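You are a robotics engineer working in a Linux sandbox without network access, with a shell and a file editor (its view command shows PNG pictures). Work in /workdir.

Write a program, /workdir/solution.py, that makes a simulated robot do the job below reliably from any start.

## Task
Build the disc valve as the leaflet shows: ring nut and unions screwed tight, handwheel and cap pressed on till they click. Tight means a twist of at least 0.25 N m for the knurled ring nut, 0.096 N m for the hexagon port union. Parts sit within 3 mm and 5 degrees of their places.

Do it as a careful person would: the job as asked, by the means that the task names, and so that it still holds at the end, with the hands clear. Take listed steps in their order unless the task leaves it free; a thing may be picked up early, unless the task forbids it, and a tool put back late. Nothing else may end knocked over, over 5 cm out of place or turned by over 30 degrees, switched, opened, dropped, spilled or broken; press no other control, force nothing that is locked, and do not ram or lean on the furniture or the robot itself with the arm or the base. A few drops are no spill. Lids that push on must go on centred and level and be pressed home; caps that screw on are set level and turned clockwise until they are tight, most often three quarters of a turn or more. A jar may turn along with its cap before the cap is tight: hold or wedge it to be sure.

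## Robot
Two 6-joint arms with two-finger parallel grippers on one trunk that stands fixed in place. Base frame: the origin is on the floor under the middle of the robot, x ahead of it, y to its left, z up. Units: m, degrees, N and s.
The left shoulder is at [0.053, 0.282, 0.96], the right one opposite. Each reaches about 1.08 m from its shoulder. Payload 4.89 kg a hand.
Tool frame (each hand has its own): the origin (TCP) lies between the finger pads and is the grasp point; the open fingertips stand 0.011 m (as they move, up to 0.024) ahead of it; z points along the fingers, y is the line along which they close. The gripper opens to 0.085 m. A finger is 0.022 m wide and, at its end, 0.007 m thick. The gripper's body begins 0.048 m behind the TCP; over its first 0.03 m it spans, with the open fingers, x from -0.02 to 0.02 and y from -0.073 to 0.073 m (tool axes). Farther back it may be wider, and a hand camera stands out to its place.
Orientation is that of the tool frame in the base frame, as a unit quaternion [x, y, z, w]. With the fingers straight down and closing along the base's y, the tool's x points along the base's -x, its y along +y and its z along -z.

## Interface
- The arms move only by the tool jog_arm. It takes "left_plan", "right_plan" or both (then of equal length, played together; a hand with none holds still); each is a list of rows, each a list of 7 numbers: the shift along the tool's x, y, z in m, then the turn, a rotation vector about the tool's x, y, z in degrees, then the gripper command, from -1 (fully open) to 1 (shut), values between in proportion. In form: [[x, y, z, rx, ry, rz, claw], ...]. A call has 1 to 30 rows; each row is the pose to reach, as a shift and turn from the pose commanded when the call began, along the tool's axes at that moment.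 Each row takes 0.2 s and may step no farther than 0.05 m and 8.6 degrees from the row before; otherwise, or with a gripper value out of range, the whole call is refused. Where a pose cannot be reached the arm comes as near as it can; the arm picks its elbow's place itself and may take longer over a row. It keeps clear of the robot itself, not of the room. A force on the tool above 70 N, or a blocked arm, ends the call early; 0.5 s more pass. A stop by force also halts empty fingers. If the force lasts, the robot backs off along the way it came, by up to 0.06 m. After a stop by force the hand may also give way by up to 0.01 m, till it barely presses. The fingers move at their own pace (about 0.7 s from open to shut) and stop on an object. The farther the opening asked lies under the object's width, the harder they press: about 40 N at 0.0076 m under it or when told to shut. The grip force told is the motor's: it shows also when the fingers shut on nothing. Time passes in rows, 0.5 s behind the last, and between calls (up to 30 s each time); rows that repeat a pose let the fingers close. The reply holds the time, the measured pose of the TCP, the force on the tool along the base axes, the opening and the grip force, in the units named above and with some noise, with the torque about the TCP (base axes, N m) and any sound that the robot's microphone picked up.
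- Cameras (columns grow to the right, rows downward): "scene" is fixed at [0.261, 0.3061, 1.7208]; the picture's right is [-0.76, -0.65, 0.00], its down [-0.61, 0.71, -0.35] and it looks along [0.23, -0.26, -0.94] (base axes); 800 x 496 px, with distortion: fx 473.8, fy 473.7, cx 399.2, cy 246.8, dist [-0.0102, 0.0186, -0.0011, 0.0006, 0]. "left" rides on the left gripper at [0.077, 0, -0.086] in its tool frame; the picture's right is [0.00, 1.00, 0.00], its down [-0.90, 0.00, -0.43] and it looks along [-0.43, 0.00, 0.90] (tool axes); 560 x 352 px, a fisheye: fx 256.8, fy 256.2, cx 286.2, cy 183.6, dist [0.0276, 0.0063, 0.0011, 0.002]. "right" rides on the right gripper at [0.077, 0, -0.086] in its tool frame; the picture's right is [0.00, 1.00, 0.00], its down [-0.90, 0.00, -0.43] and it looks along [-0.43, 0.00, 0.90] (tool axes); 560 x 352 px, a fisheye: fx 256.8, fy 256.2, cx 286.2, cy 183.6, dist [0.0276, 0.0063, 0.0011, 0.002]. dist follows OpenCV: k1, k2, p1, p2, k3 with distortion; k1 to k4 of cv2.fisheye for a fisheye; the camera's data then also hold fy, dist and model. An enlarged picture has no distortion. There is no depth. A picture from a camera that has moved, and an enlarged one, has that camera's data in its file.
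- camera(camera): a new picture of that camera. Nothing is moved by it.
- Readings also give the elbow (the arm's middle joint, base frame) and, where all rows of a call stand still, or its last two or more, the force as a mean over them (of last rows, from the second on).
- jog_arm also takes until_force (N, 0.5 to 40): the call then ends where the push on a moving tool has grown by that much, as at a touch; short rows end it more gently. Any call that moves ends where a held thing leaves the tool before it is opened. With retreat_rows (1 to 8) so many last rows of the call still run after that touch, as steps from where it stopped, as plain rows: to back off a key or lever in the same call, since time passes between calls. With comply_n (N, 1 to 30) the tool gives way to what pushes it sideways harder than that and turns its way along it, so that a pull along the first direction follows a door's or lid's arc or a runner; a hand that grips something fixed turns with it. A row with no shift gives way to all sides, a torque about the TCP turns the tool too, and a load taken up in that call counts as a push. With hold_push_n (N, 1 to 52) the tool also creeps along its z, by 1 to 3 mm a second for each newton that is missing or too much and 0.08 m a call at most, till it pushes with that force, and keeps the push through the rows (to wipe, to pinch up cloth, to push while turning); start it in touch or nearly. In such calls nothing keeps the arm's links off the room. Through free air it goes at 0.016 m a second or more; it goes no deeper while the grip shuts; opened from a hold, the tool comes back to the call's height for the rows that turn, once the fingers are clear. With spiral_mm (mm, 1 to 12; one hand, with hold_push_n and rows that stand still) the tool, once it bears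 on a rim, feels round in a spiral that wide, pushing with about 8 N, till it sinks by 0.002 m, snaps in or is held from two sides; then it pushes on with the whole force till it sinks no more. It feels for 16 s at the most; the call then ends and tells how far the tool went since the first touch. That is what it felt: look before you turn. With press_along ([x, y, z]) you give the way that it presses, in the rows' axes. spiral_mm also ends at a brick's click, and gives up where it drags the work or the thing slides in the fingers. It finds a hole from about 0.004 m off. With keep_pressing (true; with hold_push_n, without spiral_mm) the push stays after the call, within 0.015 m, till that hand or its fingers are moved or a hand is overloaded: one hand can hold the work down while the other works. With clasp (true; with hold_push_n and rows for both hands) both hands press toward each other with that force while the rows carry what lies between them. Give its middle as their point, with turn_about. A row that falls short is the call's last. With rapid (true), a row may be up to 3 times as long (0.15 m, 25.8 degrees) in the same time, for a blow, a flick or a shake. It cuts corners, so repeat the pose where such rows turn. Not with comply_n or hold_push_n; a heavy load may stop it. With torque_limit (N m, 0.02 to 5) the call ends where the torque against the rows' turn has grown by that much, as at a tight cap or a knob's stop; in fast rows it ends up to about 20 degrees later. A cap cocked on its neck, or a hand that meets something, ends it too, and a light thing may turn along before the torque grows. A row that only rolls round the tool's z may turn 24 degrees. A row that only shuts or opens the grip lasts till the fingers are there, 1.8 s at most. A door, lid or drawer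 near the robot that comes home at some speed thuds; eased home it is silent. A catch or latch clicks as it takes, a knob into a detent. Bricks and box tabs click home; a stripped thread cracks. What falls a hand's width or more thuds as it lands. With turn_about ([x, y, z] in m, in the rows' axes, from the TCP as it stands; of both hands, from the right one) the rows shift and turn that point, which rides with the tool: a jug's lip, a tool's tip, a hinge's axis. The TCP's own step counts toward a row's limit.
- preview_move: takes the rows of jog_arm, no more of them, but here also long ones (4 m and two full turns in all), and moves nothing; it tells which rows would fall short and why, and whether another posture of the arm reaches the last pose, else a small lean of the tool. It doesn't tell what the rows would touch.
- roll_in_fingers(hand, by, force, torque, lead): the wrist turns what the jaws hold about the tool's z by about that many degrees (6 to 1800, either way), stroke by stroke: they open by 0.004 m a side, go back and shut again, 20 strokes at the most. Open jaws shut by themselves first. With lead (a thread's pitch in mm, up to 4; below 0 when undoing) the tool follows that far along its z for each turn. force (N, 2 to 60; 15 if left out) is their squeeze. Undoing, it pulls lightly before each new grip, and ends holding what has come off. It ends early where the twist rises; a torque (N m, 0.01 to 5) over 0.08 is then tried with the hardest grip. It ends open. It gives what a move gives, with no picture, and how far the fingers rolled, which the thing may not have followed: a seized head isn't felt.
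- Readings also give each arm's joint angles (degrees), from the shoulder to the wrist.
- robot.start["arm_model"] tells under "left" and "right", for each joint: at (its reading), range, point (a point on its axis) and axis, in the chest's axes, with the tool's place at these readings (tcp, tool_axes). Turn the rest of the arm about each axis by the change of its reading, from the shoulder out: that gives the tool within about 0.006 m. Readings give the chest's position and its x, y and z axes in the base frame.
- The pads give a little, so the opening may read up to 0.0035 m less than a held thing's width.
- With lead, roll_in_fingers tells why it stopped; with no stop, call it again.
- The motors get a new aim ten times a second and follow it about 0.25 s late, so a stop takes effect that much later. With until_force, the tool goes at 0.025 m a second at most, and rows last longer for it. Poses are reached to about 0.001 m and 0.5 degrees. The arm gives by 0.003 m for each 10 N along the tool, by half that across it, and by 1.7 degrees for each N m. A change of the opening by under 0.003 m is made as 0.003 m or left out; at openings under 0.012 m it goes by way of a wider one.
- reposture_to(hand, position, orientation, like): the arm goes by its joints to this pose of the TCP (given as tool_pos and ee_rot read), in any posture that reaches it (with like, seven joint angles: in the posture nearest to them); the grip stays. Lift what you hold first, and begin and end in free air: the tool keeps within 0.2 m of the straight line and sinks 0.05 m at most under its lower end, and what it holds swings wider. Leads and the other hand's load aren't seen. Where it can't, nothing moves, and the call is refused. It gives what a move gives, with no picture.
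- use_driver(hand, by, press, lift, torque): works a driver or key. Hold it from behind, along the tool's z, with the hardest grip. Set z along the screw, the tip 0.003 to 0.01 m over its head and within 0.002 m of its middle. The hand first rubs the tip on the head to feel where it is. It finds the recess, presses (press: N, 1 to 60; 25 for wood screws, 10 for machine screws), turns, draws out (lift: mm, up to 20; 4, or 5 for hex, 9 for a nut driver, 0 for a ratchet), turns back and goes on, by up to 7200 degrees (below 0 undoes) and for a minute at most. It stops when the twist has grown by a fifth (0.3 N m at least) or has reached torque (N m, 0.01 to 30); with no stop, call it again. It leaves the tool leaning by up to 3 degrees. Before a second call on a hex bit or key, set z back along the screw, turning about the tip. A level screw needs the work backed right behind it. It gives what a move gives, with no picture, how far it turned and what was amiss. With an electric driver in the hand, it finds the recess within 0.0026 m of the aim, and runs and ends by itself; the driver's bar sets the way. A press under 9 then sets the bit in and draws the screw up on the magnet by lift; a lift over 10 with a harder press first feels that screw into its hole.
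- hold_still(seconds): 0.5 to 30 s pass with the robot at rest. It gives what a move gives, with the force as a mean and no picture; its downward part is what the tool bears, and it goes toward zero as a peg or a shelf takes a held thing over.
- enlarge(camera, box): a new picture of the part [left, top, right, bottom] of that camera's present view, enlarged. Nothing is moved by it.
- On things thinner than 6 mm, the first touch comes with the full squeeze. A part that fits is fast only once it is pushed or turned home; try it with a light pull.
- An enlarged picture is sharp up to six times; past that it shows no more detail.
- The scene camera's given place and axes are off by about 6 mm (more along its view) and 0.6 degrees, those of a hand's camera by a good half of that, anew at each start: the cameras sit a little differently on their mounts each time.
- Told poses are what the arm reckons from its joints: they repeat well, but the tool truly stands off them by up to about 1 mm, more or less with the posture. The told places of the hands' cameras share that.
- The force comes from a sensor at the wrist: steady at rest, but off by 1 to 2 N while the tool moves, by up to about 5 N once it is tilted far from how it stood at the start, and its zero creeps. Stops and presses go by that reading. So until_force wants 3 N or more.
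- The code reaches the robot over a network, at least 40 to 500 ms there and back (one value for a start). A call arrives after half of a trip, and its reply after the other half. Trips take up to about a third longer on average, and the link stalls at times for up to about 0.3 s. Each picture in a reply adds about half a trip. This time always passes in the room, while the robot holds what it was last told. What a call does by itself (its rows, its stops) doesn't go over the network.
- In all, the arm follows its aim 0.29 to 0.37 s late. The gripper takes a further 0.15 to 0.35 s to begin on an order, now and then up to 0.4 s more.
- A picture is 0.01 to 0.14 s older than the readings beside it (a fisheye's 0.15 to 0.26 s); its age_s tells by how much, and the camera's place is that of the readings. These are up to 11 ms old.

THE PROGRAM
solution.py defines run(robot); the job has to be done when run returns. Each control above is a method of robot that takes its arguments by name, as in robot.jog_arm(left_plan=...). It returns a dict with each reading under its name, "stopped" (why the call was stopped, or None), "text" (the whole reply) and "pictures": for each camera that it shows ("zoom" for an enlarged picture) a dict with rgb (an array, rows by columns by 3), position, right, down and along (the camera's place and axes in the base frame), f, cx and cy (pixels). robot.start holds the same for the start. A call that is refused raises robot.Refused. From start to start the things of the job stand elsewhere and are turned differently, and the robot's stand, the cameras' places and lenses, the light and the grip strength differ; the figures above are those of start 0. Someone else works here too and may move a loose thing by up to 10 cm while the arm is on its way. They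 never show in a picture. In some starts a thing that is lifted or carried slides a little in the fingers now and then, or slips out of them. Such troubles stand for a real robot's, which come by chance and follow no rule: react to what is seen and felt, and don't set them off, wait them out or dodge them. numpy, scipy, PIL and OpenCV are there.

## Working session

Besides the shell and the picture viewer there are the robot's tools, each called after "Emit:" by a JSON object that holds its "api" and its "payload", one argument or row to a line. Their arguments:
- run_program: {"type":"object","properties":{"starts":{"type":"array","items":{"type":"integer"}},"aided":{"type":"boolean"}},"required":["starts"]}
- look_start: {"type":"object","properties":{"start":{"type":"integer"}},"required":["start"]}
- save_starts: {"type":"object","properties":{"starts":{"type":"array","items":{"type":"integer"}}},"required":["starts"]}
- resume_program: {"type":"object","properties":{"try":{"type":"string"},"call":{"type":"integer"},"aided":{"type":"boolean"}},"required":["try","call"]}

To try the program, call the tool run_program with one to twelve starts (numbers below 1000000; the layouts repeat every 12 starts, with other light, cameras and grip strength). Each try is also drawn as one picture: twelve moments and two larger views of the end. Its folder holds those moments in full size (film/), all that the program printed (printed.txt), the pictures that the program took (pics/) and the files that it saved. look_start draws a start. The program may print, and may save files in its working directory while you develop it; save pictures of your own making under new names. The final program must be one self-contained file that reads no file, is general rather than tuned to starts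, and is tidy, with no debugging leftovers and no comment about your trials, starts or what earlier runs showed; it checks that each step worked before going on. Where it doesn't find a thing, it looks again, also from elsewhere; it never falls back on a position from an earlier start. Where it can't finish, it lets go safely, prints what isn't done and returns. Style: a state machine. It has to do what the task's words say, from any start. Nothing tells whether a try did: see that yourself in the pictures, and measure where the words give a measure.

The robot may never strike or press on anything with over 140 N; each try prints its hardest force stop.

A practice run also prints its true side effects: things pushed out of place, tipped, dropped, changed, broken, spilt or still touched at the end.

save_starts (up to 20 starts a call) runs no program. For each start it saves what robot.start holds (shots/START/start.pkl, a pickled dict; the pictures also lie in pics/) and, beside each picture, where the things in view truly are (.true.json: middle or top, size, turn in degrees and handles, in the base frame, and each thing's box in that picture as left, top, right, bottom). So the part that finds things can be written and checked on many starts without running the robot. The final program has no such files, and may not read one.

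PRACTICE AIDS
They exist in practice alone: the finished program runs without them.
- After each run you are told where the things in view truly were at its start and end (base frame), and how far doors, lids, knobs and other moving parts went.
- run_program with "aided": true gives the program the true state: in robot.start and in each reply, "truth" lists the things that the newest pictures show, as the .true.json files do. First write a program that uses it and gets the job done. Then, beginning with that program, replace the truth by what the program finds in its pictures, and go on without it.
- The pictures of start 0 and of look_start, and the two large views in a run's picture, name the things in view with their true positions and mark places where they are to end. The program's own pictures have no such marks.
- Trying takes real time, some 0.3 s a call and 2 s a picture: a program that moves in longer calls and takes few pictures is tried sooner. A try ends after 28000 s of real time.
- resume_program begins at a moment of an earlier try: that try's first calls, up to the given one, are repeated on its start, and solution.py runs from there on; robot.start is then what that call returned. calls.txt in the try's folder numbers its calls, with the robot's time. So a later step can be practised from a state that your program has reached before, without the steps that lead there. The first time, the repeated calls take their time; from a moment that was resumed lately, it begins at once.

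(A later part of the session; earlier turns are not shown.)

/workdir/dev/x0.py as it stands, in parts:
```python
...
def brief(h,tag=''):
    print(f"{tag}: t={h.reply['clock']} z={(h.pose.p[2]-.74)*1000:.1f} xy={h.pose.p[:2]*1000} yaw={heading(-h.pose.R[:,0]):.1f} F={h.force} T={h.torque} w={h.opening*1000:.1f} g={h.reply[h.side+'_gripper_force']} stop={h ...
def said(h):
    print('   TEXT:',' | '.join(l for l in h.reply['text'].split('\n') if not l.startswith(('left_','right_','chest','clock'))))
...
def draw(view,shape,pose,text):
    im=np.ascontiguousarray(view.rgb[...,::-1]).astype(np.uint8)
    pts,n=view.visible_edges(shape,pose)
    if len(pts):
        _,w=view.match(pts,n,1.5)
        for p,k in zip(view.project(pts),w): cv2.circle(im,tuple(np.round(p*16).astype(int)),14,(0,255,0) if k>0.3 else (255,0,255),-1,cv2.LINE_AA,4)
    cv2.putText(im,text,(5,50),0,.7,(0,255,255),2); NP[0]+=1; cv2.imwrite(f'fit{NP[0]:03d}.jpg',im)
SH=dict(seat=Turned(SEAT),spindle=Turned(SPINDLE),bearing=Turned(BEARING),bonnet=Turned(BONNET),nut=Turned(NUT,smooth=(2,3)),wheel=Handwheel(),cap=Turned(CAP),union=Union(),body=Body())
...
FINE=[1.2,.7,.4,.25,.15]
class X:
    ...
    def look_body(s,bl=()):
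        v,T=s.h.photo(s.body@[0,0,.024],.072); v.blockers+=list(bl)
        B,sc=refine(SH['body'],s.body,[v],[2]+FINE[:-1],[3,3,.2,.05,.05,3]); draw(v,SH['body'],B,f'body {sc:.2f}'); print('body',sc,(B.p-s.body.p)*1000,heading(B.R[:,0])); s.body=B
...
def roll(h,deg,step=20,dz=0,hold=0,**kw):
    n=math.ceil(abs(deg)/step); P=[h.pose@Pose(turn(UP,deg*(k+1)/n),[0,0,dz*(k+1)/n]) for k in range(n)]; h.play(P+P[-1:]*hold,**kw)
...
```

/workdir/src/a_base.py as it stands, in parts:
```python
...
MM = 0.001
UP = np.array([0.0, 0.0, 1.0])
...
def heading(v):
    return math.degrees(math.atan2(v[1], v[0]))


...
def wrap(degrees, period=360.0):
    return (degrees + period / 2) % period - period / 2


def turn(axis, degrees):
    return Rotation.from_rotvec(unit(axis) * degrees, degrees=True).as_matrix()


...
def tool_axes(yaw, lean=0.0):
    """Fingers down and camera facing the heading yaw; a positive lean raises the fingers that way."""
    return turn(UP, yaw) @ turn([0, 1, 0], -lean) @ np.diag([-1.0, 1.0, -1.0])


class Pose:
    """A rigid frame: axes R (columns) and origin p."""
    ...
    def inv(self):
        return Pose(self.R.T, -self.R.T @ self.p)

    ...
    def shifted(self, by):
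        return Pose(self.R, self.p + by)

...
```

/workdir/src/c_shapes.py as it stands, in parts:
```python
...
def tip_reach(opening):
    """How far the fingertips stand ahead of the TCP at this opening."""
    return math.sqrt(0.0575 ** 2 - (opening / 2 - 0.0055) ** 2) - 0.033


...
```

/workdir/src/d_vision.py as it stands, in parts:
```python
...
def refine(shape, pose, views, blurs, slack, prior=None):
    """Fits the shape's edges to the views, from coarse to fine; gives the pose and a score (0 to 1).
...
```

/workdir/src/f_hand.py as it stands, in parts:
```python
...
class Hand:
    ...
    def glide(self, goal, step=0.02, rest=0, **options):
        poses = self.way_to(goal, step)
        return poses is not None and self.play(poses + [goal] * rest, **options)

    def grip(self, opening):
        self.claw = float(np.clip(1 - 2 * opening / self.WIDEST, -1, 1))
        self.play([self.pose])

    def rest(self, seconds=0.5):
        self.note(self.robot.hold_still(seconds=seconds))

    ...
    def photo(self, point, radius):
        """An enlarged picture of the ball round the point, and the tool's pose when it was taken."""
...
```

```bash
cd /workdir; cat src/c_shapes.py src/e_parts.py
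```

```text
# ---------------------------------------------------------------- shapes
# Every shape has a middle, a size (the radius of a ball round it), a signed distance to its
# surface, and the edges that a camera sees of it. Dimensions are given in mm.

def box_depth(points, half):
    """Signed distance to a box round the origin: below 0 inside."""
    q = np.abs(points) - half
    return np.linalg.norm(np.maximum(q, 0), axis=-1) + np.minimum(q.max(-1), 0)


def polyline(corners, spacing):
    """Points and tangents spread along a polyline."""
    corners = np.asarray(corners, float)
    legs = np.diff(corners, axis=0)
    ends = np.concatenate([[0], np.cumsum(np.linalg.norm(legs, axis=1))])
    count = max(2, round(ends[-1] / spacing))
    at = (np.arange(count) + 0.5) * ends[-1] / count
    leg = np.searchsorted(ends, at) - 1
    tangents = unit(legs[leg])
    return corners[leg] + tangents * (at - ends[leg])[:, None], tangents


def circle(radius, z, spacing, x=0.0):
    t = np.linspace(0, 2 * np.pi, max(12, round(2 * np.pi * radius / spacing)), endpoint=False)
    return (np.stack([x + radius * np.cos(t), radius * np.sin(t), z + 0 * t], 1),
            np.stack([-np.sin(t), np.cos(t), 0 * t], 1))


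def rectangle(x, y, z, spacing, rounded=0.0):
    """The straight sides of a level rectangle with these half sizes."""
    sides = [([rounded - x, s * y, z], [x - rounded, s * y, z]) for s in (-1, 1)]
    sides += [([s * x, rounded - y, z], [s * x, y - rounded, z]) for s in (-1, 1)]
    return join(polyline(side, spacing) for side in sides)


def join(curves):
    return tuple(np.concatenate(column) for column in zip(*curves))


class Turned:
    """A solid of revolution about z, from the (radius, height) corners of its section."""

    CELL, MARGIN = 0.2 * MM, 40 * MM
    period = 0.0

    def __init__(self, section, spacing=1.6, smooth=()):
        self.section = np.array(section, float) * MM
        self.spacing = spacing * MM
        self.radius, self.height = self.section.max(0)
        self.middle = np.array([0, 0, self.height / 2])
        self.size = math.hypot(self.radius, self.height / 2)
        rims = [circle(r, z, self.spacing) for r, z in self.section if r > 0]
        self.creases = join(circle(r, z, self.spacing) for k, (r, z) in enumerate(self.section)
                            if r > 0 and k not in smooth)
        pairs = list(zip(self.section, np.roll(self.section, -1, 0)))
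        self.walls = [(a[0], polyline([a[1] * UP, b[1] * UP], self.spacing)[0])
                      for a, b in pairs if a[0] == b[0] > 0 and b[1] - a[1] > 3 * MM]
        self.skin = join(rims)[0][::3]
        mask = np.zeros(self.cells(self.section.max(0) + self.MARGIN).astype(int)[::-1], np.uint8)
        cv2.fillPoly(mask, [np.round(self.cells(self.section) * 16).astype(np.int32)], 1, shift=4)
        self.field = (ndimage.distance_transform_edt(1 - mask) - ndimage.distance_transform_edt(mask)
                      + 0.5 + 0.5 * mask) * self.CELL

    def cells(self, radius_height):
        return (radius_height + [0, self.MARGIN]) / self.CELL

    def distance(self, points, inset=0.0):
        """Signed distance of points in the shape's frame; far away it is a lower bound."""
        column = (np.hypot(points[..., 0], points[..., 1]) + inset) / self.CELL + 0.5
        row = (points[..., 2] + self.MARGIN) / self.CELL + 0.5
        return self.field[np.clip(row, 0, self.field.shape[0] - 1).astype(int),
                          np.minimum(column, self.field.shape[1] - 1).astype(int)]

    def edges(self, eye):
        """Points and tangents of the creases, and of the walls' outlines as seen from the eye."""
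        curves = [self.creases]
        for radius, spine in self.walls:
            if radius < math.hypot(eye[0], eye[1]):
                spread = math.degrees(math.acos(radius / math.hypot(eye[0], eye[1])))
                for sign in (-1, 1):
                    foot = radius * level(heading(eye) + sign * spread)
                    curves.append((foot + spine, np.tile(UP, (len(spine), 1))))
        return join(curves)


class Union(Turned):
    """The port union: short thread below the hexagon, long thread above it, corners on x."""

    period = 60.0
    FLAT, CORNER = 8.5 * MM, 9.8 * MM

    def __init__(self):
        super().__init__([(4, 0), (5.7, 0), (6.3, 0.6), (6.3, 5.3), (5.6, 5.8), (5.6, 7), (8.5, 7),
                          (9.8, 7.7), (9.8, 16.3), (8.5, 17), (6.3, 17), (6.3, 26.5), (5.7, 27),
                          (4, 27), (3.5, 26.5), (3.5, 0.5)], 1.0, smooth=(2, 3, 4, 6, 7, 8, 9, 10))
        self.walls = [wall for wall in self.walls if wall[0] < self.FLAT]
        curves = [self.creases]
        across = np.linspace(-1, 1, 7)[:, None]
        for k in range(6):
            corner, out = self.CORNER * level(60 * k), level(60 * k + 30)
            curves.append(polyline([corner + 7.7 * MM * UP, corner + 16.3 * MM * UP], self.spacing))
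            side = self.FLAT * out + across * np.cross(UP, out) * self.CORNER / 2
            curves += [polyline(side + (z + sag * across ** 2) * MM * UP, self.spacing)
                       for z, sag in ((7, 0.7), (17, -0.7))]
        self.creases = join(curves)
        self.skin = self.skin[self.distance(self.skin) < 0.5 * MM]

    def distance(self, points):
        flats = np.abs(points @ np.array([level(30), level(90), level(150)]).T).max(-1)
        return np.maximum(super().distance(points), flats - self.FLAT)


class Handwheel(Turned):
    """A drum with twelve lobes, a recess on top and a hole through it."""

    period = 30.0

    def __init__(self):
        super().__init__([(5.6, 0), (21.4, 0), (22, 0.7), (22, 18.3), (21.4, 19), (10.95, 19),
                          (10.15, 18.2), (10.15, 13), (4.6, 13), (4.6, 1)], smooth=(1, 2, 3, 4))
        t = np.linspace(0, 2 * np.pi, 289)
        rim = (self.radius - self.dent(t))[:, None] * np.stack([np.cos(t), np.sin(t), 0 * t], 1)
        self.creases = join([self.creases] + [polyline(rim + z * MM * UP, self.spacing) for z in (0.7, 18.3)])
        self.walls = []

    @staticmethod
    def dent(t):
        return 1.27 * MM * (1 - np.cos(12 * t))

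    def distance(self, points):
        outer = np.hypot(points[..., 0], points[..., 1]) > 15 * MM
        return super().distance(points, outer * self.dent(np.arctan2(points[..., 1], points[..., 0])))


class Slab:
    """A box that stands on the plane z = 0."""

    period = 180.0

    def __init__(self, length, width, height, spacing=5.0, rounded=0.0):
        self.half = np.array([length, width, height]) * MM / 2
        self.height, self.size = height * MM, norm(self.half)
        self.middle = self.half * UP
        self.creases = join(rectangle(*self.half[:2], z, spacing * MM, rounded * MM) for z in (0, self.height))
        self.skin = self.creases[0]

    def distance(self, points):
        return box_depth(points - self.middle, self.half)

    def edges(self, eye):
        return self.creases


class Body(Slab):
    """The valve body: a block with a threaded collar round its bore and a port at each end."""

    PORT = 54 * MM

    def __init__(self):
        super().__init__(132, 50, 24, spacing=2.5, rounded=5)
        self.collar = Turned([(0, 0), (22.9, 0), (22.9, 24), (22.9, 37.3), (22.1, 38), (19.45, 38),
                              (18.25, 36.8), (18.25, 23.4), (18.25, 16), (0, 16)], 2.0, smooth=(1, 2))
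        self.collar.walls = self.collar.walls[1:]
        sides = [(65.4, 24.4, 24), (66, 25, 23.4), (66, 25, 0.6)]
        curves = [rectangle(*np.array(side) * MM, 2.5 * MM, 5 * MM) for side in sides]
        curves += [circle(r * MM, z * MM, 1.6 * MM, x) for r, z in ((7.4, 24), (6.63, 23.2))
                   for x in (-self.PORT, self.PORT)]
        self.creases = join(curves)

    def distance(self, points):
        x, y, z = np.moveaxis(points, -1, 0)
        holes = np.minimum(np.hypot(x, y) - 20 * MM,
                           np.maximum(np.hypot(np.abs(x) - self.PORT, y) - 6.63 * MM, 14 * MM - z))
        block = np.maximum(super().distance(points) + 0.3 * MM, -holes)
        return np.minimum(block, self.collar.distance(points))

    def edges(self, eye):
        return join([self.creases, self.collar.edges(eye)])


def tip_reach(opening):
    """How far the fingertips stand ahead of the TCP at this opening."""
    return math.sqrt(0.0575 ** 2 - (opening / 2 - 0.0055) ** 2) - 0.033


class Gripper:
    """The hand at one opening, as boxes in the tool frame; skin holds points on their faces."""

    middle, size = np.array([0.02, 0, -0.07]), 0.12

    def __init__(self, opening):
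        g, t = opening / 2 / MM, tip_reach(opening) / MM
        swing = math.atan2(t + 33, g - 5.5) - math.atan2(44, 37) - 0.13
        crank = (30.6 + 32 * math.cos(swing), -83.5 + 32 * math.sin(swing))
        finger = [((g + 3.75, t), (g + 3.75, t - 40), 22, 7.5, 4),
                  ((g + 11, t - 6.5), (g + 11, t - 45), 22, 7, 6),
                  ((g + 1, t - 47), (g + 32, t - 51), 30, 14, 8),
                  ((g + 7.5, t - 44.5), (13, -82), 40, 14, 10),
                  ((g + 25.5, t - 47), (crank[0] + 2, crank[1] - 7), 27, 15, 9),
                  ((30.6, -83.5), crank, 27, 18, 12)]
        self.boxes, skin = [], []
        for start, end, width, thickness, spacing in finger:
            for mirror in (-1, 1):
                a, b = (np.array([0, mirror * y, z]) for y, z in (start, end))
                skin.append(self.add(turn_onto(UP, a - b), (a + b) / 2, [width, thickness, norm(a - b)], spacing))
        for centre, sizes, tilt in (((0, 0, -70), (34, 50, 44), 0), ((0, 0, -128), (76, 80, 80), 0),
                                    ((-45, 0, -102), (22, 34, 46), 0), ((81, 0, -99), (26, 30, 30), -25.5),
                                    ((54, 0, -114), (40, 20, 10), -25.5)):
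            skin.append(self.add(turn([0, 1, 0], tilt), np.array(centre), sizes, 12))
        self.skin = np.concatenate(skin)

    def add(self, R, centre, sizes, spacing):
        frame, half = Pose(R, centre * MM), np.array(sizes) * MM / 2
        self.boxes.append((frame.inv, half))
        lines = [np.linspace(-1, 1, math.ceil(size / spacing) + 1) for size in sizes]
        grid = np.stack(np.meshgrid(*lines), -1).reshape(-1, 3)
        return frame @ (grid[np.abs(grid).max(1) == 1] * half)

    def distance(self, points):
        return np.min([box_depth(inverse @ points, half) for inverse, half in self.boxes], axis=0)


@functools.lru_cache(maxsize=None)
def gripper_of(half_millimetres):
    return Gripper(half_millimetres * MM / 2)


def gripper(opening):
    return gripper_of(round(2 * opening / MM))


# ---------------------------------------------------------------- the kit

SEAT = [(6, 0), (17, 0), (18, 1), (18, 9), (17, 10), (6, 10), (5.2, 9.2), (5.2, 0.8)]
SPINDLE = [(0, 0), (4, 0), (5, 1), (5, 8), (17.4, 8), (18, 8.6), (18, 11.4), (17.4, 12), (6, 12), (6, 53.1),
           (5.1, 54), (4.5, 54), (4.5, 65), (3.5, 66), (0, 66)]
BEARING = [(7.2, 0), (12.6, 0), (13, 0.4), (13, 1.6), (12.6, 2), (8.5, 2), (8.5, 13.2), (7.7, 14), (6.7, 14),
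           (6.2, 13.5), (6.2, 1)]
BONNET = [(9.7, 0), (17, 0), (18, 1), (18, 5), (20.1, 5), (20.5, 5.4), (20.5, 8.6), (20.1, 9), (12, 9),
          (12, 28.2), (11.2, 29), (6.75, 29), (6.25, 28.5), (6.25, 13), (8.7, 13), (8.7, 1)]
NUT = [(23.9, 0), (26.15, 0), (26.8, 0.8), (26.8, 13.4), (26.15, 14.2), (14.15, 14.2), (13.35, 13.4),
       (13.35, 10), (23.1, 10), (23.1, 0.8)]
CAP = [(0, 0), (9.2, 0), (10, 0.8), (10, 5.8), (12, 5.8), (12, 13.9), (11, 15.1), (0, 15.1)]
```

```bash
cd /workdir; cat src/d_vision.py src/f_hand.py
```

```text
# ---------------------------------------------------------------- pictures and edge fitting

class View:
    """An undistorted picture with its camera's pose, and the things known to stand in it."""

    DIRECTIONS = 12

    def __init__(self, rgb, f, centre, camera, blockers=()):
        self.rgb = np.asarray(rgb, np.float32)
        self.f, self.centre = f, np.asarray(centre, float)
        self.camera, self.blockers = camera, list(blockers)
        tone, light = cv2.GaussianBlur(self.rgb, (0, 0), 0.9), cv2.GaussianBlur(self.rgb, (0, 0), 6) + 24
        self.slopes = [cv2.Sobel(tone, cv2.CV_32F, *d, ksize=3, scale=1 / 8) / light for d in ((1, 0), (0, 1))]
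        self.grain = float(np.median(np.linalg.norm(self.slopes[0][::3, ::3], axis=2)))
        self.smaller = None

    def coarse(self, point, pixel_size):
        """This view, halved as often as keeps its pixels at that point under the given size."""
        if 2 * self.pixel_size(point) > pixel_size or min(self.rgb.shape[:2]) < 60:
            return self
        if self.smaller is None:
            rows, columns = (n // 2 for n in self.rgb.shape[:2])
            rgb = self.rgb[:2 * rows, :2 * columns].reshape(rows, 2, columns, 2, 3).mean((1, 3))
            self.smaller = View(rgb, self.f / 2, (self.centre - 0.5) / 2, self.camera)
        self.smaller.camera, self.smaller.blockers = self.camera, self.blockers
        return self.smaller.coarse(point, pixel_size)

    def project(self, points):
        local = self.camera.inv @ points
        return self.f * local[..., :2] / np.maximum(local[..., 2:], 1e-3) + self.centre

    def holds(self, pixels, border=2):
        return np.all((pixels > border) & (pixels < np.array(self.rgb.shape[1::-1]) - 1 - border), -1)

    def pixel_size(self, point):
        return max((self.camera.inv @ point)[2], 0.03) / self.f

    def unblocked(self, points, shape=None):
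        """Which points have no other known thing between them and the camera."""
        free = np.ones(len(points), bool)
        if not len(points):
            return free
        middle, eye = points.mean(0), self.camera.p
        spread = np.linalg.norm(points - middle, axis=1).max()
        steps = np.geomspace(1.5 * MM, max(norm(eye - middle) - 0.04, 0.02), 28)
        sight = points[:, None] + unit(eye - points)[:, None] * steps[:, None]
        for other, place in self.blockers:
            near = np.linalg.norm(sight.mean(0) - place @ other.middle, axis=1) < other.size + spread
            if other is not shape and near.any():
                free[free] = other.distance(place.inv @ sight[free][:, near]).min(1) > -0.3 * MM
        return free

    def visible_edges(self, shape, pose, most=400, blockers=True):
        """The shape's edge points that this view shows, and their normals in the picture."""
        eye = pose.inv @ self.camera.p
        points, tangents = shape.edges(eye)
        chosen = np.linspace(0, len(points) - 1, min(most, len(points))).astype(int)
        points, tangents = points[chosen], tangents[chosen]
        steps = np.geomspace(0.5 * MM, 2 * shape.size, 26)
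        seen = shape.distance(points[:, None] + unit(eye - points)[:, None] * steps[:, None]).min(1) > -0.1 * MM
        points, tangents = pose @ points[seen], tangents[seen] @ pose.R.T
        along = self.project(points + 1e-4 * tangents) - self.project(points)
        seen = np.linalg.norm(along, axis=1) > 0.3e-4 / self.pixel_size(pose.p)
        if blockers:
            seen &= self.holds(self.project(points))
            seen[seen] = self.unblocked(points[seen], shape)
        return points[seen], unit(along[seen, ::-1] * [1, -1])

    def strength(self, slope):
        return slope ** 2 / (slope ** 2 + (5 * self.grain + 0.006) ** 2)

    def match(self, points, normals, blur):
        """How far (pixels) each edge point should move along its normal, and how sure that is."""
        reach = math.ceil(2.5 * blur) + 1
        offsets = np.arange(-reach, reach + 1, dtype=np.float32)
        grid = (self.project(points)[:, None] + normals[:, None] * offsets[:, None]).astype(np.float32)
        gx, gy = (cv2.remap(s, grid, None, cv2.INTER_LINEAR) for s in self.slopes)
        nx, ny = normals.T[:, :, None, None]
        across = np.linalg.norm(gx * nx + gy * ny, axis=2)
        aside = np.linalg.norm(gy * nx - gx * ny, axis=2)[:, 1:-1]
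        before, here, after = across[:, :-2], across[:, 1:-1], across[:, 2:]
        peak = (here > before) & (here >= after)
        offsets = offsets[1:-1] + peak * 0.5 * (before - after) / np.minimum(before - 2 * here + after, -1e-9)
        weight = peak * self.strength(here) * np.exp(-(aside / (0.35 * here + self.grain)) ** 2
                                                     - 0.5 * (offsets / blur) ** 2)
        return (weight ** 2 * offsets).sum(1) / ((weight ** 2).sum(1) + 1e-12), weight.max(1)


def refine(shape, pose, views, blurs, slack, prior=None):
    """Fits the shape's edges to the views, from coarse to fine; gives the pose and a score (0 to 1).

    blurs (mm) tell how far edges are sought in each round. slack holds the spread that is expected
    round the prior pose: in mm along the three axes, then in degrees about them.
    """
    prior = prior or pose
    stiffness = np.diag(1 / (np.array(slack) * ([MM] * 3 + [math.radians(1)] * 3)) ** 2)
    score = 0.0
    for blur in blurs:
        sights = [view.coarse(pose @ shape.middle, blur * MM / 1.2) for view in views]
        sights = [(view, *view.visible_edges(shape, pose)) for view in sights]
        sights = [(view, pose.inv @ points, normals) for view, points, normals in sights if len(points) > 10]
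        if not sights:
            return pose, 0.0
        for _ in range(3):
            middle = pose @ shape.middle
            drift = np.concatenate([middle - prior @ shape.middle,
                                    Rotation.from_matrix(pose.R @ prior.R.T).as_rotvec()])
            matrix, vector, weights = stiffness.copy(), -stiffness @ drift, []
            for view, local, normals in sights:
                points, size = pose @ local, view.pixel_size(middle)
                width = max(1.2, blur * MM / size)
                pull, weight = view.match(points, normals, width)
                seen = view.camera.inv @ points
                slope = np.column_stack([normals, -np.sum(normals * seen[:, :2], 1) / seen[:, 2]])
                slope = (view.f * slope / seen[:, 2:]) @ view.camera.R.T
                rows = np.hstack([slope, np.cross(points - middle, slope)])
                trust = weight * 40 / len(points) / max(0.5 * width, 0.1 * MM / size) ** 2
                matrix += rows.T @ (rows * trust[:, None])
                vector += rows.T @ (pull * trust)
                weights.append(weight)
            step = np.linalg.solve(matrix, vector)
            pose = pose.turned(Rotation.from_rotvec(step[3:]).as_matrix(), middle).shifted(step[:3])
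            score = float(np.concatenate(weights).mean())
    return pose, score


def solve_mount(mount, sightings, marks):
    """The camera's pose on the hand, from (tool pose, pose in the camera) pairs of one thing."""
    thing = sightings[0][0] @ mount @ sightings[0][1]

    def misses(x):
        there = thing.nudged(x[6:]) @ marks
        gaps = [((tool @ mount.nudged(x[:6]) @ seen) @ marks - there).ravel() for tool, seen in sightings]
        return np.concatenate(gaps + [0.05 * x[:3], 0.03 * x[3:6]]) / MM

    answer = optimize.least_squares(misses, np.zeros(12), loss="soft_l1", f_scale=0.3, x_scale=MM)
    return mount.nudged(answer.x[:6]), thing.nudged(answer.x[6:]), float(np.sqrt(np.mean(answer.fun ** 2)))


# ---------------------------------------------------------------- one arm with its gripper and camera

def camera_of(picture):
    axes = np.stack([picture["right"], picture["down"], picture["along"]], 1)
    return Pose(Rotation.from_matrix(axes).as_matrix(), picture["position"])


class Hand:
    """Turns poses into rows for one arm, and keeps its latest readings."""

    WIDEST = 0.085

    def __init__(self, robot, side):
        self.robot, self.side = robot, side
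        self.linkage = Linkage(robot.start, side)
        self.note(robot.start)
        self.lens = robot.start["pictures"][side]
        self.told_mount = self.mount = self.pose.inv @ camera_of(self.lens)
        self.claw = -1.0

    def note(self, reply):
        side = self.side
        self.reply = reply
        self.pose = Pose(Rotation.from_quat(reply[side + "_ee_rot"]).as_matrix(), reply[side + "_tool_pos"])
        self.opening = reply[side + "_opening"]
        self.force = np.array(reply.get(side + "_mean force", reply[side + "_contact_force"]))
        self.torque = np.array(reply[side + "_wrist_torque"])
        self.stopped = reply.get("stopped")

    def play(self, poses, **options):
        """Runs through the poses, a row each; tells whether the arm got to the end unstopped."""
        base = self.pose
        for first in range(0, len(poses), 30):
            steps = [base.inv @ pose for pose in poses[first:first + 30]]
            rows = [[*step.p.tolist(), *Rotation.from_matrix(step.R).as_rotvec(degrees=True).tolist(), self.claw]
                    for step in steps]
            self.note(self.robot.jog_arm(**{self.side + "_plan": rows}, **options))
            base = base @ steps[-1]
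            distance, degrees = base.gap(self.pose)
            if self.stopped or ((distance > 6 * MM or degrees > 3) and "hold_push_n" not in options):
                return False
        return True

    def way_to(self, goal, step, start=None):
        """Poses straight to the goal, rolling the way that keeps the wrist within its range."""
        start = start or self.pose
        for laps in (0, 1, -1):
            poses = start.line_to(goal, step, 8.0, laps)
            if np.abs(np.diff(self.linkage.solve([start] + poses)[0], axis=0)).max() < 45:
                return poses
        return None

    def glide(self, goal, step=0.02, rest=0, **options):
        poses = self.way_to(goal, step)
        return poses is not None and self.play(poses + [goal] * rest, **options)

    def grip(self, opening):
        self.claw = float(np.clip(1 - 2 * opening / self.WIDEST, -1, 1))
        self.play([self.pose])

    def rest(self, seconds=0.5):
        self.note(self.robot.hold_still(seconds=seconds))

    def pixel(self, point):
        """Where the fisheye shows this point."""
        x, y, z = (self.pose @ self.mount).inv @ point
        off = math.atan2(math.hypot(x, y), z)
        bent = off * (1 + sum(k * off ** (2 * n + 2) for n, k in enumerate(self.lens["dist"][:4])))
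        return (bent * unit([x, y]) * [self.lens["f"], self.lens.get("fy", self.lens["f"])]
                + [self.lens["cx"], self.lens["cy"]])

    def photo(self, point, radius):
        """An enlarged picture of the ball round the point, and the tool's pose when it was taken."""
        frame = np.array(self.lens["rgb"].shape[1::-1])
        half = self.lens["f"] * math.atan(radius / norm(point - self.pose @ self.mount.p))
        half = int(np.clip(half, frame[0] / 14, frame[1] / 2))
        middle = np.clip(np.round(self.pixel(point)), half, frame - half).astype(int)
        box = [*(middle - half).tolist(), *(middle + half).tolist()]
        picture = self.robot.enlarge(camera=self.side, box=box)["pictures"]["zoom"]
        tool = Pose(camera_of(picture).R @ self.told_mount.R.T, self.pose.p)
        view = View(picture["rgb"], picture["f"], (picture["cx"], picture["cy"]), tool @ self.mount)
        view.blockers.append((gripper(self.opening), tool))
        return view, tool

    def viewpoint(self, point, yaw, lean, distance, aside=0.0):
        """The tool pose that has the point before the camera, aside degrees off its axis from the fingers."""
        camera = Pose(tool_axes(yaw, lean)) @ self.mount
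        sight = camera.R @ turn([1, 0, 0], aside) @ UP
        return Pose(tool_axes(yaw, lean), point - distance * sight - camera.p)
```

```bash
cd /workdir; cat dev/x0.py dev/x2.py dev/mk.sh dev/lib.py; cat dev/mont.py
```

```text
import pickle,time,os
np.set_printoptions(precision=2,suppress=True,linewidth=200)
def truth(r):
    T={}
    for t in r['truth']: T.setdefault(t['name'],[]).append(t)
    return T
def brief(h,tag=''):
    print(f"{tag}: t={h.reply['clock']} z={(h.pose.p[2]-.74)*1000:.1f} xy={h.pose.p[:2]*1000} yaw={heading(-h.pose.R[:,0]):.1f} F={h.force} T={h.torque} w={h.opening*1000:.1f} g={h.reply[h.side+'_gripper_force']} stop={h.stopped}")
def said(h):
    print('   TEXT:',' | '.join(l for l in h.reply['text'].split('\n') if not l.startswith(('left_','right_','chest','clock'))))
NP=[0]
def draw(view,shape,pose,text):
    im=np.ascontiguousarray(view.rgb[...,::-1]).astype(np.uint8)
    pts,n=view.visible_edges(shape,pose)
    if len(pts):
        _,w=view.match(pts,n,1.5)
        for p,k in zip(view.project(pts),w): cv2.circle(im,tuple(np.round(p*16).astype(int)),14,(0,255,0) if k>0.3 else (255,0,255),-1,cv2.LINE_AA,4)
    cv2.putText(im,text,(5,50),0,.7,(0,255,255),2); NP[0]+=1; cv2.imwrite(f'fit{NP[0]:03d}.jpg',im)
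SH=dict(seat=Turned(SEAT),spindle=Turned(SPINDLE),bearing=Turned(BEARING),bonnet=Turned(BONNET),nut=Turned(NUT,smooth=(2,3)),wheel=Handwheel(),cap=Turned(CAP),union=Union(),body=Body())
NAME=dict(seat='white valve seat',spindle='slotted valve spindle',bearing='bronze thrust bearing',bonnet='brass valve bonnet',nut='knurled ring nut',wheel='red valve handwheel',cap='white handwheel cap',union='hexagon port union',body='blue valve body')
HOME=dict(seat=16,spindle=18,bearing=30,bonnet=33,nut=32,union=17,wheel=72,cap=85)
FINE=[1.2,.7,.4,.25,.15]
class X:
    def __init__(s,robot):
        if 'arm_model' not in robot.start or robot.start['clock']>0:
            now=robot.start; st=pickle.load(open('/workdir/dev/xstate.pkl','rb'))
            class Fake: start=st['start']
            s.h=Hand(Fake,'left'); s.h.robot=robot; s.h.mount=Pose(*st['mount']); s.body=Pose(*st['body']); s.T=st['T']
            s.h.note(now if 'left_tool_pos' in now else robot.hold_still(seconds=.5))
            s.h.claw=1.0 if s.h.reply['left_gripper_force']>10 else 1-2*s.h.opening/.085
            return
        s.T=truth(robot.start); h=s.h=Hand(robot,'left'); Hand(robot,'right').glide(Pose(tool_axes(0),[.3,-.55,1.1]),.045)
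        t=s.T[NAME['body']][0]; c=np.array(t['centre']); P=Pose(turn(UP,t['yaw']),[c[0],c[1],.74]); sights=[]
        for yaw,lean in [(-45,0),(-45,22),(-45,-25),(60,0),(-150,0)]:
            h.glide(h.viewpoint(c,yaw,lean,.19),.045,2); v,T=h.photo(c,.078)
            Q,sc=refine(SH['body'],P,[v],[4,3,2]+FINE[:-1],[20,20,20,3,3,3]); sights.append((T,v.camera.inv@Q))
        h.mount,s.body,e=solve_mount(h.mount,sights,np.array([[-60,0,24],[60,0,24],[0,25,24],[0,-25,24]])*MM)
        s.body=Pose(turn(UP,heading(s.body.R[:,0])),s.body.p); print('calib',h.mount.p*1000,s.body.p*1000,e)
        pickle.dump(dict(start=robot.start,mount=(h.mount.R,h.mount.p),body=(s.body.R,s.body.p),T=s.T),open('xstate.pkl','wb'))
    def up(s,z=.87): s.h.glide(Pose(s.h.pose.R,[*s.h.pose.p[:2],max(z,s.h.pose.p[2])]),.02)
    def over(s,goal,z=.87,rest=0):
        s.up(z); s.h.glide(Pose(goal.R,[*goal.p[:2],max(z,goal.p[2])]),.04); s.h.glide(goal,.02,rest)
    def pick(s,n,tipz,width,P=None,yaw=-45):
        h,sh=s.h,SH[n]
        if P is None:
            t=s.T[NAME[n]][0]; P=Pose(turn(UP,t['yaw']),[*t['centre'][:2],t['foot_top_z'][0]])
        G=Pose(tool_axes(yaw),P.p+UP*(tipz*MM+tip_reach(width*MM)))
        h.grip(width*MM+.016); s.over(G.shifted(UP*(.03+sh.height-tipz*MM)),rest=2)
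        v,T=h.photo(P@sh.middle,sh.size+.008); P,sc=refine(sh,P,[v],FINE,[3,3,.2,.3,.3,10]); draw(v,sh,P,f'{n} {sc:.2f}')
        G=Pose(G.R,P.p+UP*(tipz*MM+tip_reach(width*MM))); h.glide(G,.012,1); h.grip(0); brief(h,'pick '+n)
        s.held=h.pose.inv@P; s.up()
    def measure(s,n,entry,x=0,yaw=-45):
        """goes over the place; returns the tool pose at home"""
        h,sh=s.h,SH[n]
        def home():
            z=s.held.z; R=turn_onto(tool_axes(yaw)@z,UP)@tool_axes(yaw)
            return Pose(R,s.body@[x,0,HOME[n]*MM]-R@s.held.p)
        s.over(home().shifted(UP*(entry-HOME[n]+12)*MM),rest=2)
        v,T=h.photo(h.pose@s.held@sh.middle,sh.size+.008); v.camera=h.mount; v.blockers=[(gripper(h.opening+.001),Pose())]
        H,sc=refine(sh,s.held,[v],FINE,[1.5,.3,1,.5,2,5]); draw(v,sh,H,f'held {n} {sc:.2f}'); print('held',sc,(H.p-s.held.p)*1000,angle(H.z,s.held.z),angle(H.z,-UP)); s.held=H
        s.look_body([(sh,h.pose@H)])
        return home()
    def look_body(s,bl=()):
        v,T=s.h.photo(s.body@[0,0,.024],.072); v.blockers+=list(bl)
        B,sc=refine(SH['body'],s.body,[v],[2]+FINE[:-1],[3,3,.2,.05,.05,3]); draw(v,SH['body'],B,f'body {sc:.2f}'); print('body',sc,(B.p-s.body.p)*1000,heading(B.R[:,0])); s.body=B
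    def check(s,n,x=0,dz=0,yaw=-45):
        h,sh=s.h,SH[n]; P=s.body@Pose(None,[x,0,(HOME[n]+dz)*MM]); c=P@sh.middle
        s.over(h.viewpoint(c,yaw,0,.17+sh.height/2),rest=2); v,T=h.photo(c,sh.size+.012); v.blockers.append((SH['body'],s.body))
        best=max((refine(sh,Pose(turn(UP,a),P.p+UP*d*MM),[v],FINE,[.3,.3,6,3,3,10]) for d in (-2,0,2,4,7) for a in (np.arange(0,sh.period,10) if sh.period else [0])),key=lambda a:a[1])
        draw(v,sh,best[0],f'check {n} {best[1]:.2f}'); print('check',n,round(best[1],2),(s.body.inv@best[0]).p*1000,'tilt',round(angle(best[0].z,UP),1),'yaw',round(heading(best[0].R[:,0]),1)); return best[0]
def roll(h,deg,step=20,dz=0,hold=0,**kw):
    n=math.ceil(abs(deg)/step); P=[h.pose@Pose(turn(UP,deg*(k+1)/n),[0,0,dz*(k+1)/n]) for k in range(n)]; h.play(P+P[-1:]*hold,**kw)
def nutz(s):
    h=s.h; sh=SH['nut']; P=s.body@Pose(None,[0,0,.034]); v,T=h.photo(P@sh.middle,.036)
    Q,sc=max((refine(sh,P.shifted(UP*d*MM),[v],FINE,[.3,.3,6,1,1,10]) for d in (-2,0,2,4)),key=lambda a:a[1])
    print('  nut',round(sc,2),(s.body.inv@Q).p*1000); s.look_body([(sh,Q)])
def run(robot):
    s=X(robot); h=s.h; h.rest(); s.body=Pose(turn(UP,-137.75),s.body.p+[-.0003,.0018,0]); sh=SH['union']
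    port=s.body@[-.054,0,0]; z=22.5; t=tip_reach(.0126)
    def see(z):
        P=Pose(None,port+UP*z*MM); v,T=h.photo(P@sh.middle,.02); v.blockers.append((SH['body'],s.body))
        Q,sc=max((refine(sh,Pose(turn(UP,a),P.p+UP*d*MM),[v],FINE,[.3,.3,3,1,1,10]) for d in (-1,1) for a in range(0,60,10)),key=lambda a:a[1]); draw(v,sh,Q,f'{sc:.2f}')
        print('  union',round(sc,2),(s.body.inv@Q).p*1000,round(heading(Q.R[:,0])%60,1)); return Q
    h.grip(.022); h.glide(h.pose.shifted(UP*.012),.01,2); h.grip(.018); see(z)
    for k in range(8):
        h.glide(Pose(tool_axes(0),port+UP*((z+19)*MM+t))); h.glide(Pose(tool_axes(130),port+UP*((z+19)*MM+t))); h.grip(0); brief(h,'grip')
        roll(h,300,15,hold_push_n=4,torque_limit=.05); brief(h,'turn'); stop=h.stopped
        h.grip(.018); h.glide(Pose(h.pose.R,port+UP*((z+21)*MM+t)),.01,2); Q=see(z-1); z=(Q.p[2]-port[2])*1000
        if stop: break
    yaw=42+wrap(heading(Q.R[:,0])-42-20,60)+20
    h.glide(Pose(tool_axes(yaw),h.pose.p)); h.grip(.024); h.glide(Pose(tool_axes(yaw),port+UP*(.026+tip_reach(.017))),.005); h.grip(0); brief(h,'hex')
    for k in range(12):
        roll(h,3,1.5,hold=2); brief(h,'turn')
        if 'sound' in h.reply['text'] or 'crack' in h.reply['text']: said(h)
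    h.grip(.024); h.glide(h.pose.shifted(UP*.012),.01,2); see(z); s.look_body()
#!/bin/sh
cd /workdir; cat src/[a-f]_*.py dev/x0.py "$@" > solution.py
import glob,pickle,sys,time,json
exec(''.join(open(f).read() for f in sorted(glob.glob('/workdir/src/*.py'))))
sys.path.insert(0,'/workdir/dev'); from mont import mont
np.set_printoptions(precision=4,suppress=True,linewidth=200)
def told(s): return Pose(Rotation.from_matrix(np.stack([s['right'],s['down'],s['along']],1)).as_matrix(),s['position'])
def mkview(s,cam,bl=()): return View(s['rgb'],s['f'],(s['cx'],s['cy']),cam,bl)
def draw(view,shape,pose,scale=1,im=None,text=None):
    if im is None: im=cv2.resize(np.ascontiguousarray(view.rgb[...,::-1]).astype(np.uint8),None,fx=scale,fy=scale,interpolation=cv2.INTER_CUBIC)
    pts,n=view.visible_edges(shape,pose)
    if len(pts):
        _,w=view.match(pts,n,1.5); px=view.project(pts)
        for p,k in zip(px,w):
            cv2.circle(im,tuple(np.round(((p+.5)*scale-.5)*16).astype(int)),14,(0,255,0) if k>0.3 else (255,0,255),-1,cv2.LINE_AA,4)
    if text: cv2.putText(im,text,(5,20),0,.6,(0,255,255),2)
    return im
import sys, cv2, numpy as np
def mont(files,out,cols=3,size=None):
    ims=[cv2.imread(f) if isinstance(f,str) else f for f in files]
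    if size: ims=[cv2.resize(i,(size,int(size*i.shape[0]/i.shape[1])),interpolation=cv2.INTER_AREA) for i in ims]
    h=max(i.shape[0] for i in ims); w=max(i.shape[1] for i in ims)
    rows=-(-len(ims)//cols); M=np.zeros((rows*h,cols*w,3),np.uint8)
    for k,i in enumerate(ims):
        M[k//cols*h:k//cols*h+i.shape[0],k%cols*w:k%cols*w+i.shape[1]]=i
        if isinstance(files[k],str): cv2.putText(M,files[k].split('/')[-1][:-4],(k%cols*w+4,k//cols*h+16),0,0.5,(0,255,255),1)
    cv2.imwrite(out,M)
if __name__=='__main__':
    mont(sys.argv[4:],sys.argv[1],int(sys.argv[2]),int(sys.argv[3]) or None)
```

View /workdir/start0/pics/000_scene.png

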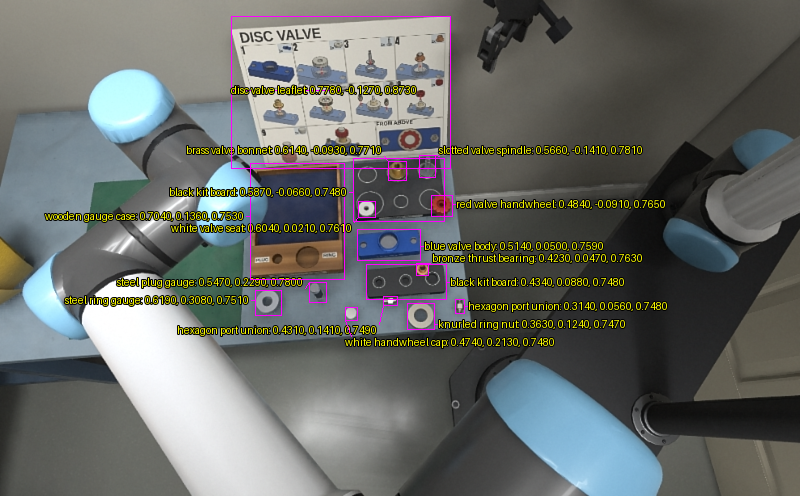

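```bash
cd /workdir; ls runs runs/017_start0 shots shots/0 shots/0/pics; tail -20 runs/017_start0/calls.txt; tail -40 runs/017_start0/printed.txt; cat shots/0/pics/*scene.true.json | head -c 3000
```

```text
runs:
002_start0
004_start0
005_start0
006_start1
007_start0
008_start0
009_start0
010_start0
011_start0
012_start0
013_start0
014_start0
015_start0
016_start0
017_start0

runs/017_start0:
calls.txt
film
film.png
fit001.jpg
fit002.jpg
fit003.jpg
fit004.jpg
fit005.jpg
pics
printed.txt
solution.py

shots:
0
1
10
100
1001
11
12
13
14
2
20
25
3
32
37
4
49
5
6
7
8
9

shots/0:
pics
start.pkl

shots/0/pics:
000_left.json
000_left.png
000_left.true.json
000_right.json
000_right.png
000_right.true.json
000_scene.json
000_scene.png
000_scene.true.json
229 368.9 s jog_arm
230 370.4 s jog_arm
231 372.1 s jog_arm
232 373.5 s jog_arm
233 375.2 s jog_arm
234 376.9 s jog_arm
235 378.5 s jog_arm
236 380.2 s jog_arm
237 381.8 s jog_arm
238 383.5 s jog_arm
239 385.1 s jog_arm
240 386.8 s jog_arm
241 388.4 s jog_arm
242 390.1 s jog_arm
243 391.9 s jog_arm
244 393.6 s jog_arm
245 395.0 s jog_arm
246 396.7 s jog_arm
247 396.9 s enlarge
248 397.8 s enlarge
  union 0.71 [-53.73  -0.01  22.25] 12.3
grip: t=340.6 z=65.6 xy=[554.4  87.5] yaw=129.9 F=[-0.93 -0.64  0.64] T=[ 0.01 -0.06  0.03] w=12.4 g=39.9 stop=None
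turn: t=346.3 z=64.4 xy=[555.1  87.8] yaw=-170.4 F=[ 2.7 -0.6  2.1] T=[ 0.07 -0.03  0.03] w=12.4 g=39.7 stop=None
  union 0.71 [-54.     0.28  21.1 ] 11.8
grip: t=361.1 z=65.0 xy=[554.2  87.9] yaw=129.9 F=[-0.36 -0.06  0.52] T=[ 0.08 -0.06  0.01] w=12.4 g=39.9 stop=None
turn: t=362.3 z=65.0 xy=[554.2  87.9] yaw=110.9 F=[-0.1  0.6  0.8] T=[-0.06 -0.01  0.02] w=12.4 g=39.8 stop=stopped in row 3 (left hand): the torque grew by the amount asked; the commanded pose is now the measured one
  union 0.7 [-54.05  -0.1   21.09] 54.4
hex: t=373.5 z=50.6 xy=[554.2  88. ] yaw=54.5 F=[-0.54 -0.35 -0.57] T=[ 0.06 -0.04  0.01] w=16.8 g=39.9 stop=None
turn: t=375.2 z=50.6 xy=[554.2  88. ] yaw=51.6 F=[-0.62  0.16 -0.14] T=[-0.04 -0.1   0.04] w=16.8 g=39.5 stop=None
turn: t=376.9 z=50.6 xy=[554.2  88. ] yaw=48.7 F=[0.02 0.12 0.84] T=[-0.01  0.02  0.04] w=16.8 g=39.7 stop=None
turn: t=378.5 z=50.6 xy=[554.2  88. ] yaw=45.4 F=[-0.1  -0.18  0.22] T=[ 0.04 -0.05  0.04] w=16.8 g=40.0 stop=None
turn: t=380.2 z=50.6 xy=[554.2  88. ] yaw=42.6 F=[-0.65 -0.04  0.94] T=[ 0.01 -0.07  0.03] w=16.8 g=40.0 stop=None
turn: t=381.8 z=50.6 xy=[554.2  88. ] yaw=39.6 F=[-0.56 -0.04  0.71] T=[ 0.06 -0.08  0.04] w=16.8 g=39.9 stop=None
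turn: t=383.5 z=50.6 xy=[554.2  88. ] yaw=36.6 F=[-0.65 -0.12  0.28] T=[-0.01 -0.08  0.03] w=16.8 g=40.1 stop=None
turn: t=385.1 z=50.5 xy=[554.2  88. ] yaw=33.4 F=[-0.28 -0.2   0.86] T=[ 0.05 -0.04  0.04] w=16.8 g=39.7 stop=None
turn: t=386.8 z=50.5 xy=[554.2  88. ] yaw=30.4 F=[-0.73 -0.87  0.9 ] T=[ 0.13 -0.11  0.03] w=16.8 g=39.9 stop=None
turn: t=388.4 z=50.5 xy=[554.2  88. ] yaw=27.7 F=[-0.58  0.18  0.49] T=[-0.06 -0.09  0.03] w=16.8 g=39.8 stop=None
turn: t=390.1 z=50.5 xy=[554.2  88. ] yaw=24.6 F=[-0.02 -0.74  0.37] T=[0.12 0.   0.04] w=16.8 g=39.8 stop=None
turn: t=391.9 z=50.5 xy=[554.2  88. ] yaw=21.6 F=[-0.85 -0.22  0.1 ] T=[ 0.03 -0.12  0.04] w=16.8 g=40.0 stop=None
turn: t=393.6 z=50.5 xy=[554.2  88. ] yaw=18.6 F=[ 0.32 -0.69 -0.24] T=[0.07 0.07 0.04] w=16.8 g=39.6 stop=None
  union 0.65 [-54.06   0.04  21.28] 18.4
body 0.2945886287315635 [-0.11  0.06  0.15] -137.93410814341675
{"time_s": 0.0, "things": [{"name": "blue valve body", "centre": [0.514, 0.05, 0.759], "size": [0.132, 0.05, 0.038], "yaw": -134.0, "tilt": 0, "foot_top_z": [0.74, 0.778], "box": [357, 229, 420, 260]}, {"name": "white valve seat", "centre": [0.604, 0.021, 0.761], "size": [0.036, 0.036, 0.01], "yaw": 126.0, "tilt": 0, "foot_top_z": [0.756, 0.766], "box": [358, 201, 375, 217]}, {"name": "slotted valve spindle", "centre": [0.566, -0.141, 0.781], "size": [0.036, 0.036, 0.066], "yaw": -24.0, "tilt": 0, "foot_top_z": [0.748, 0.814], "box": [419, 155, 435, 177]}, {"name": "bronze thrust bearing", "centre": [0.423, 0.047, 0.763], "size": [0.026, 0.026, 0.014], "yaw": -79.0, "tilt": 0, "foot_top_z": [0.756, 0.77], "box": [416, 263, 428, 275]}, {"name": "brass valve bonnet", "centre": [0.614, -0.093, 0.771], "size": [0.041, 0.041, 0.029], "yaw": 148.0, "tilt": 0, "foot_top_z": [0.756, 0.785], "box":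 [388, 161, 406, 180]}, {"name": "knurled ring nut", "centre": [0.363, 0.124, 0.747], "size": [0.054, 0.054, 0.014], "yaw": 145.0, "tilt": 0, "foot_top_z": [0.74, 0.754], "box": [407, 303, 434, 329]}, {"name": "hexagon port union", "centre": [0.431, 0.141, 0.749], "size": [0.02, 0.017, 0.027], "yaw": 135.0, "tilt": 90, "foot_top_z": [0.739, 0.76], "box": [383, 296, 397, 305]}, {"name": "hexagon port union", "centre": [0.314, 0.056, 0.748], "size": [0.02, 0.017, 0.027], "yaw": 37.0, "tilt": 90, "foot_top_z": [0.74, 0.757], "box": [455, 299, 464, 313]}, {"name": "red valve handwheel", "centre": [0.484, -0.091, 0.765], "size": [0.042, 0.042, 0.019], "yaw": 135.0, "tilt": 0, "foot_top_z": [0.756, 0.775], "box": [431, 195, 452, 216]}, {"name": "white handwheel cap", "centre": [0.474, 0.213, 0.748], "size": [0.024, 0.024, 0.015], "yaw": 29.0, "tilt": 0, "foot_top_z": [0.74, 0.755], "box": [345, 307, 357, 320]}, {"name": "steel plug gauge", "centre": [0.547, 0.229, 0.78], "size": [0.02, 0.02, 0.08], "yaw": 169.0, "tilt": 0, "foot_top_z": [0.74, 0.82], "box": [309, 282, 326, 302]}, {"name": "steel ring gauge", "centre": [0.619, 0.308, 0.751], "size": [0.048, 0.048, 0.022], "yaw": -121.0, "tilt": 0, "foot_top_z": [0.74, 0.762], "box": [255, 290, 281, 315]}, {"name": "wooden gauge case", "centre": [0.704, 0.136, 0.753], "size": [0.192, 0.252, 0.026], "yaw": -135.0, "tilt": 0, "foot_top_z": [0.74, 0.766], "box": [250, 163, 344, 279]}, {"name": "disc valve leaflet", "centre": [0.778, -0.127, 0.873], "size": [0.42, 0.193, 0.265], "yaw": -135.0, "tilt": 0, "foot_top_z": [0.74, 1.005], "box": [231, 16, 450, 168]}, {"name": "black kit board", "centre": [0.587, -0.066, 0.748], "size": [0.2, 0.138, 0.016], "yaw": -135.0, "tilt": 0, "foot_top_z": [0.74, 0.756], "box": [353, 158, 444, 221]},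 {"name": "black kit board", "centre": [0.434, 0.088, 0.748], "size": [0.164, 0.06, 0.016], "yaw": -135.0, "tilt": 0, "foot_top_z": [0.74, 0.756], "box": [366, 264, 446, 299]}]}
```

```bash
cd /workdir; cat > dev/x2.py <<'E'
def run(robot):
    s=X(robot); h=s.h; h.rest(); s.body=Pose(turn(UP,-137.85),s.body.p+[-.0003,.0018,0]); sh=SH['union']
    port=s.body@[-.054,0,0]; z=21.0; t=tip_reach(.0126)
    def see(z):
        P=Pose(None,port+UP*z*MM); v,T=h.photo(P@sh.middle,.02); v.blockers.append((SH['body'],s.body))
        Q,sc=max((refine(sh,Pose(turn(UP,a),P.p+UP*d*MM),[v],FINE,[.3,.3,3,1,1,10]) for d in (-1,1) for a in range(0,60,10)),key=lambda a:a[1]); draw(v,sh,Q,f'{sc:.2f}')
        print('  union',round(sc,2),(s.body.inv@Q).p*1000,round(heading(Q.R[:,0])%60,1)); return Q
    h.grip(.018)
    for k in range(6):
        h.glide(Pose(tool_axes(0),port+UP*((z+19)*MM+t))); h.glide(Pose(tool_axes(130),port+UP*((z+19)*MM+t))); h.grip(0); brief(h,'grip')
        roll(h,300,15,hold_push_n=4,torque_limit=.09); brief(h,'turn'); stop=h.stopped
        h.grip(.018); h.glide(Pose(h.pose.R,port+UP*((z+21)*MM+t)),.01,2); Q=see(z-1); z=(Q.p[2]-port[2])*1000
        if stop and z<18: break
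    yaw=42+wrap(heading(Q.R[:,0])-42-20,60)+20
    h.glide(Pose(tool_axes(yaw),h.pose.p)); h.grip(.024); h.glide(Pose(tool_axes(yaw),port+UP*(.026+tip_reach(.017))),.005); h.grip(0); brief(h,'hex')
    for k in range(10):
        roll(h,2,1,hold=2); brief(h,'turn')
        if 'sound' in h.reply['text'] or 'crack' in h.reply['text']: said(h)
        if abs(h.torque[2])>.2: break
    h.grip(.024); h.glide(h.pose.shifted(UP*.012),.01,2); see(z); s.look_body()
E
sh dev/mk.sh dev/x2.py
```

```text
(no output)
```

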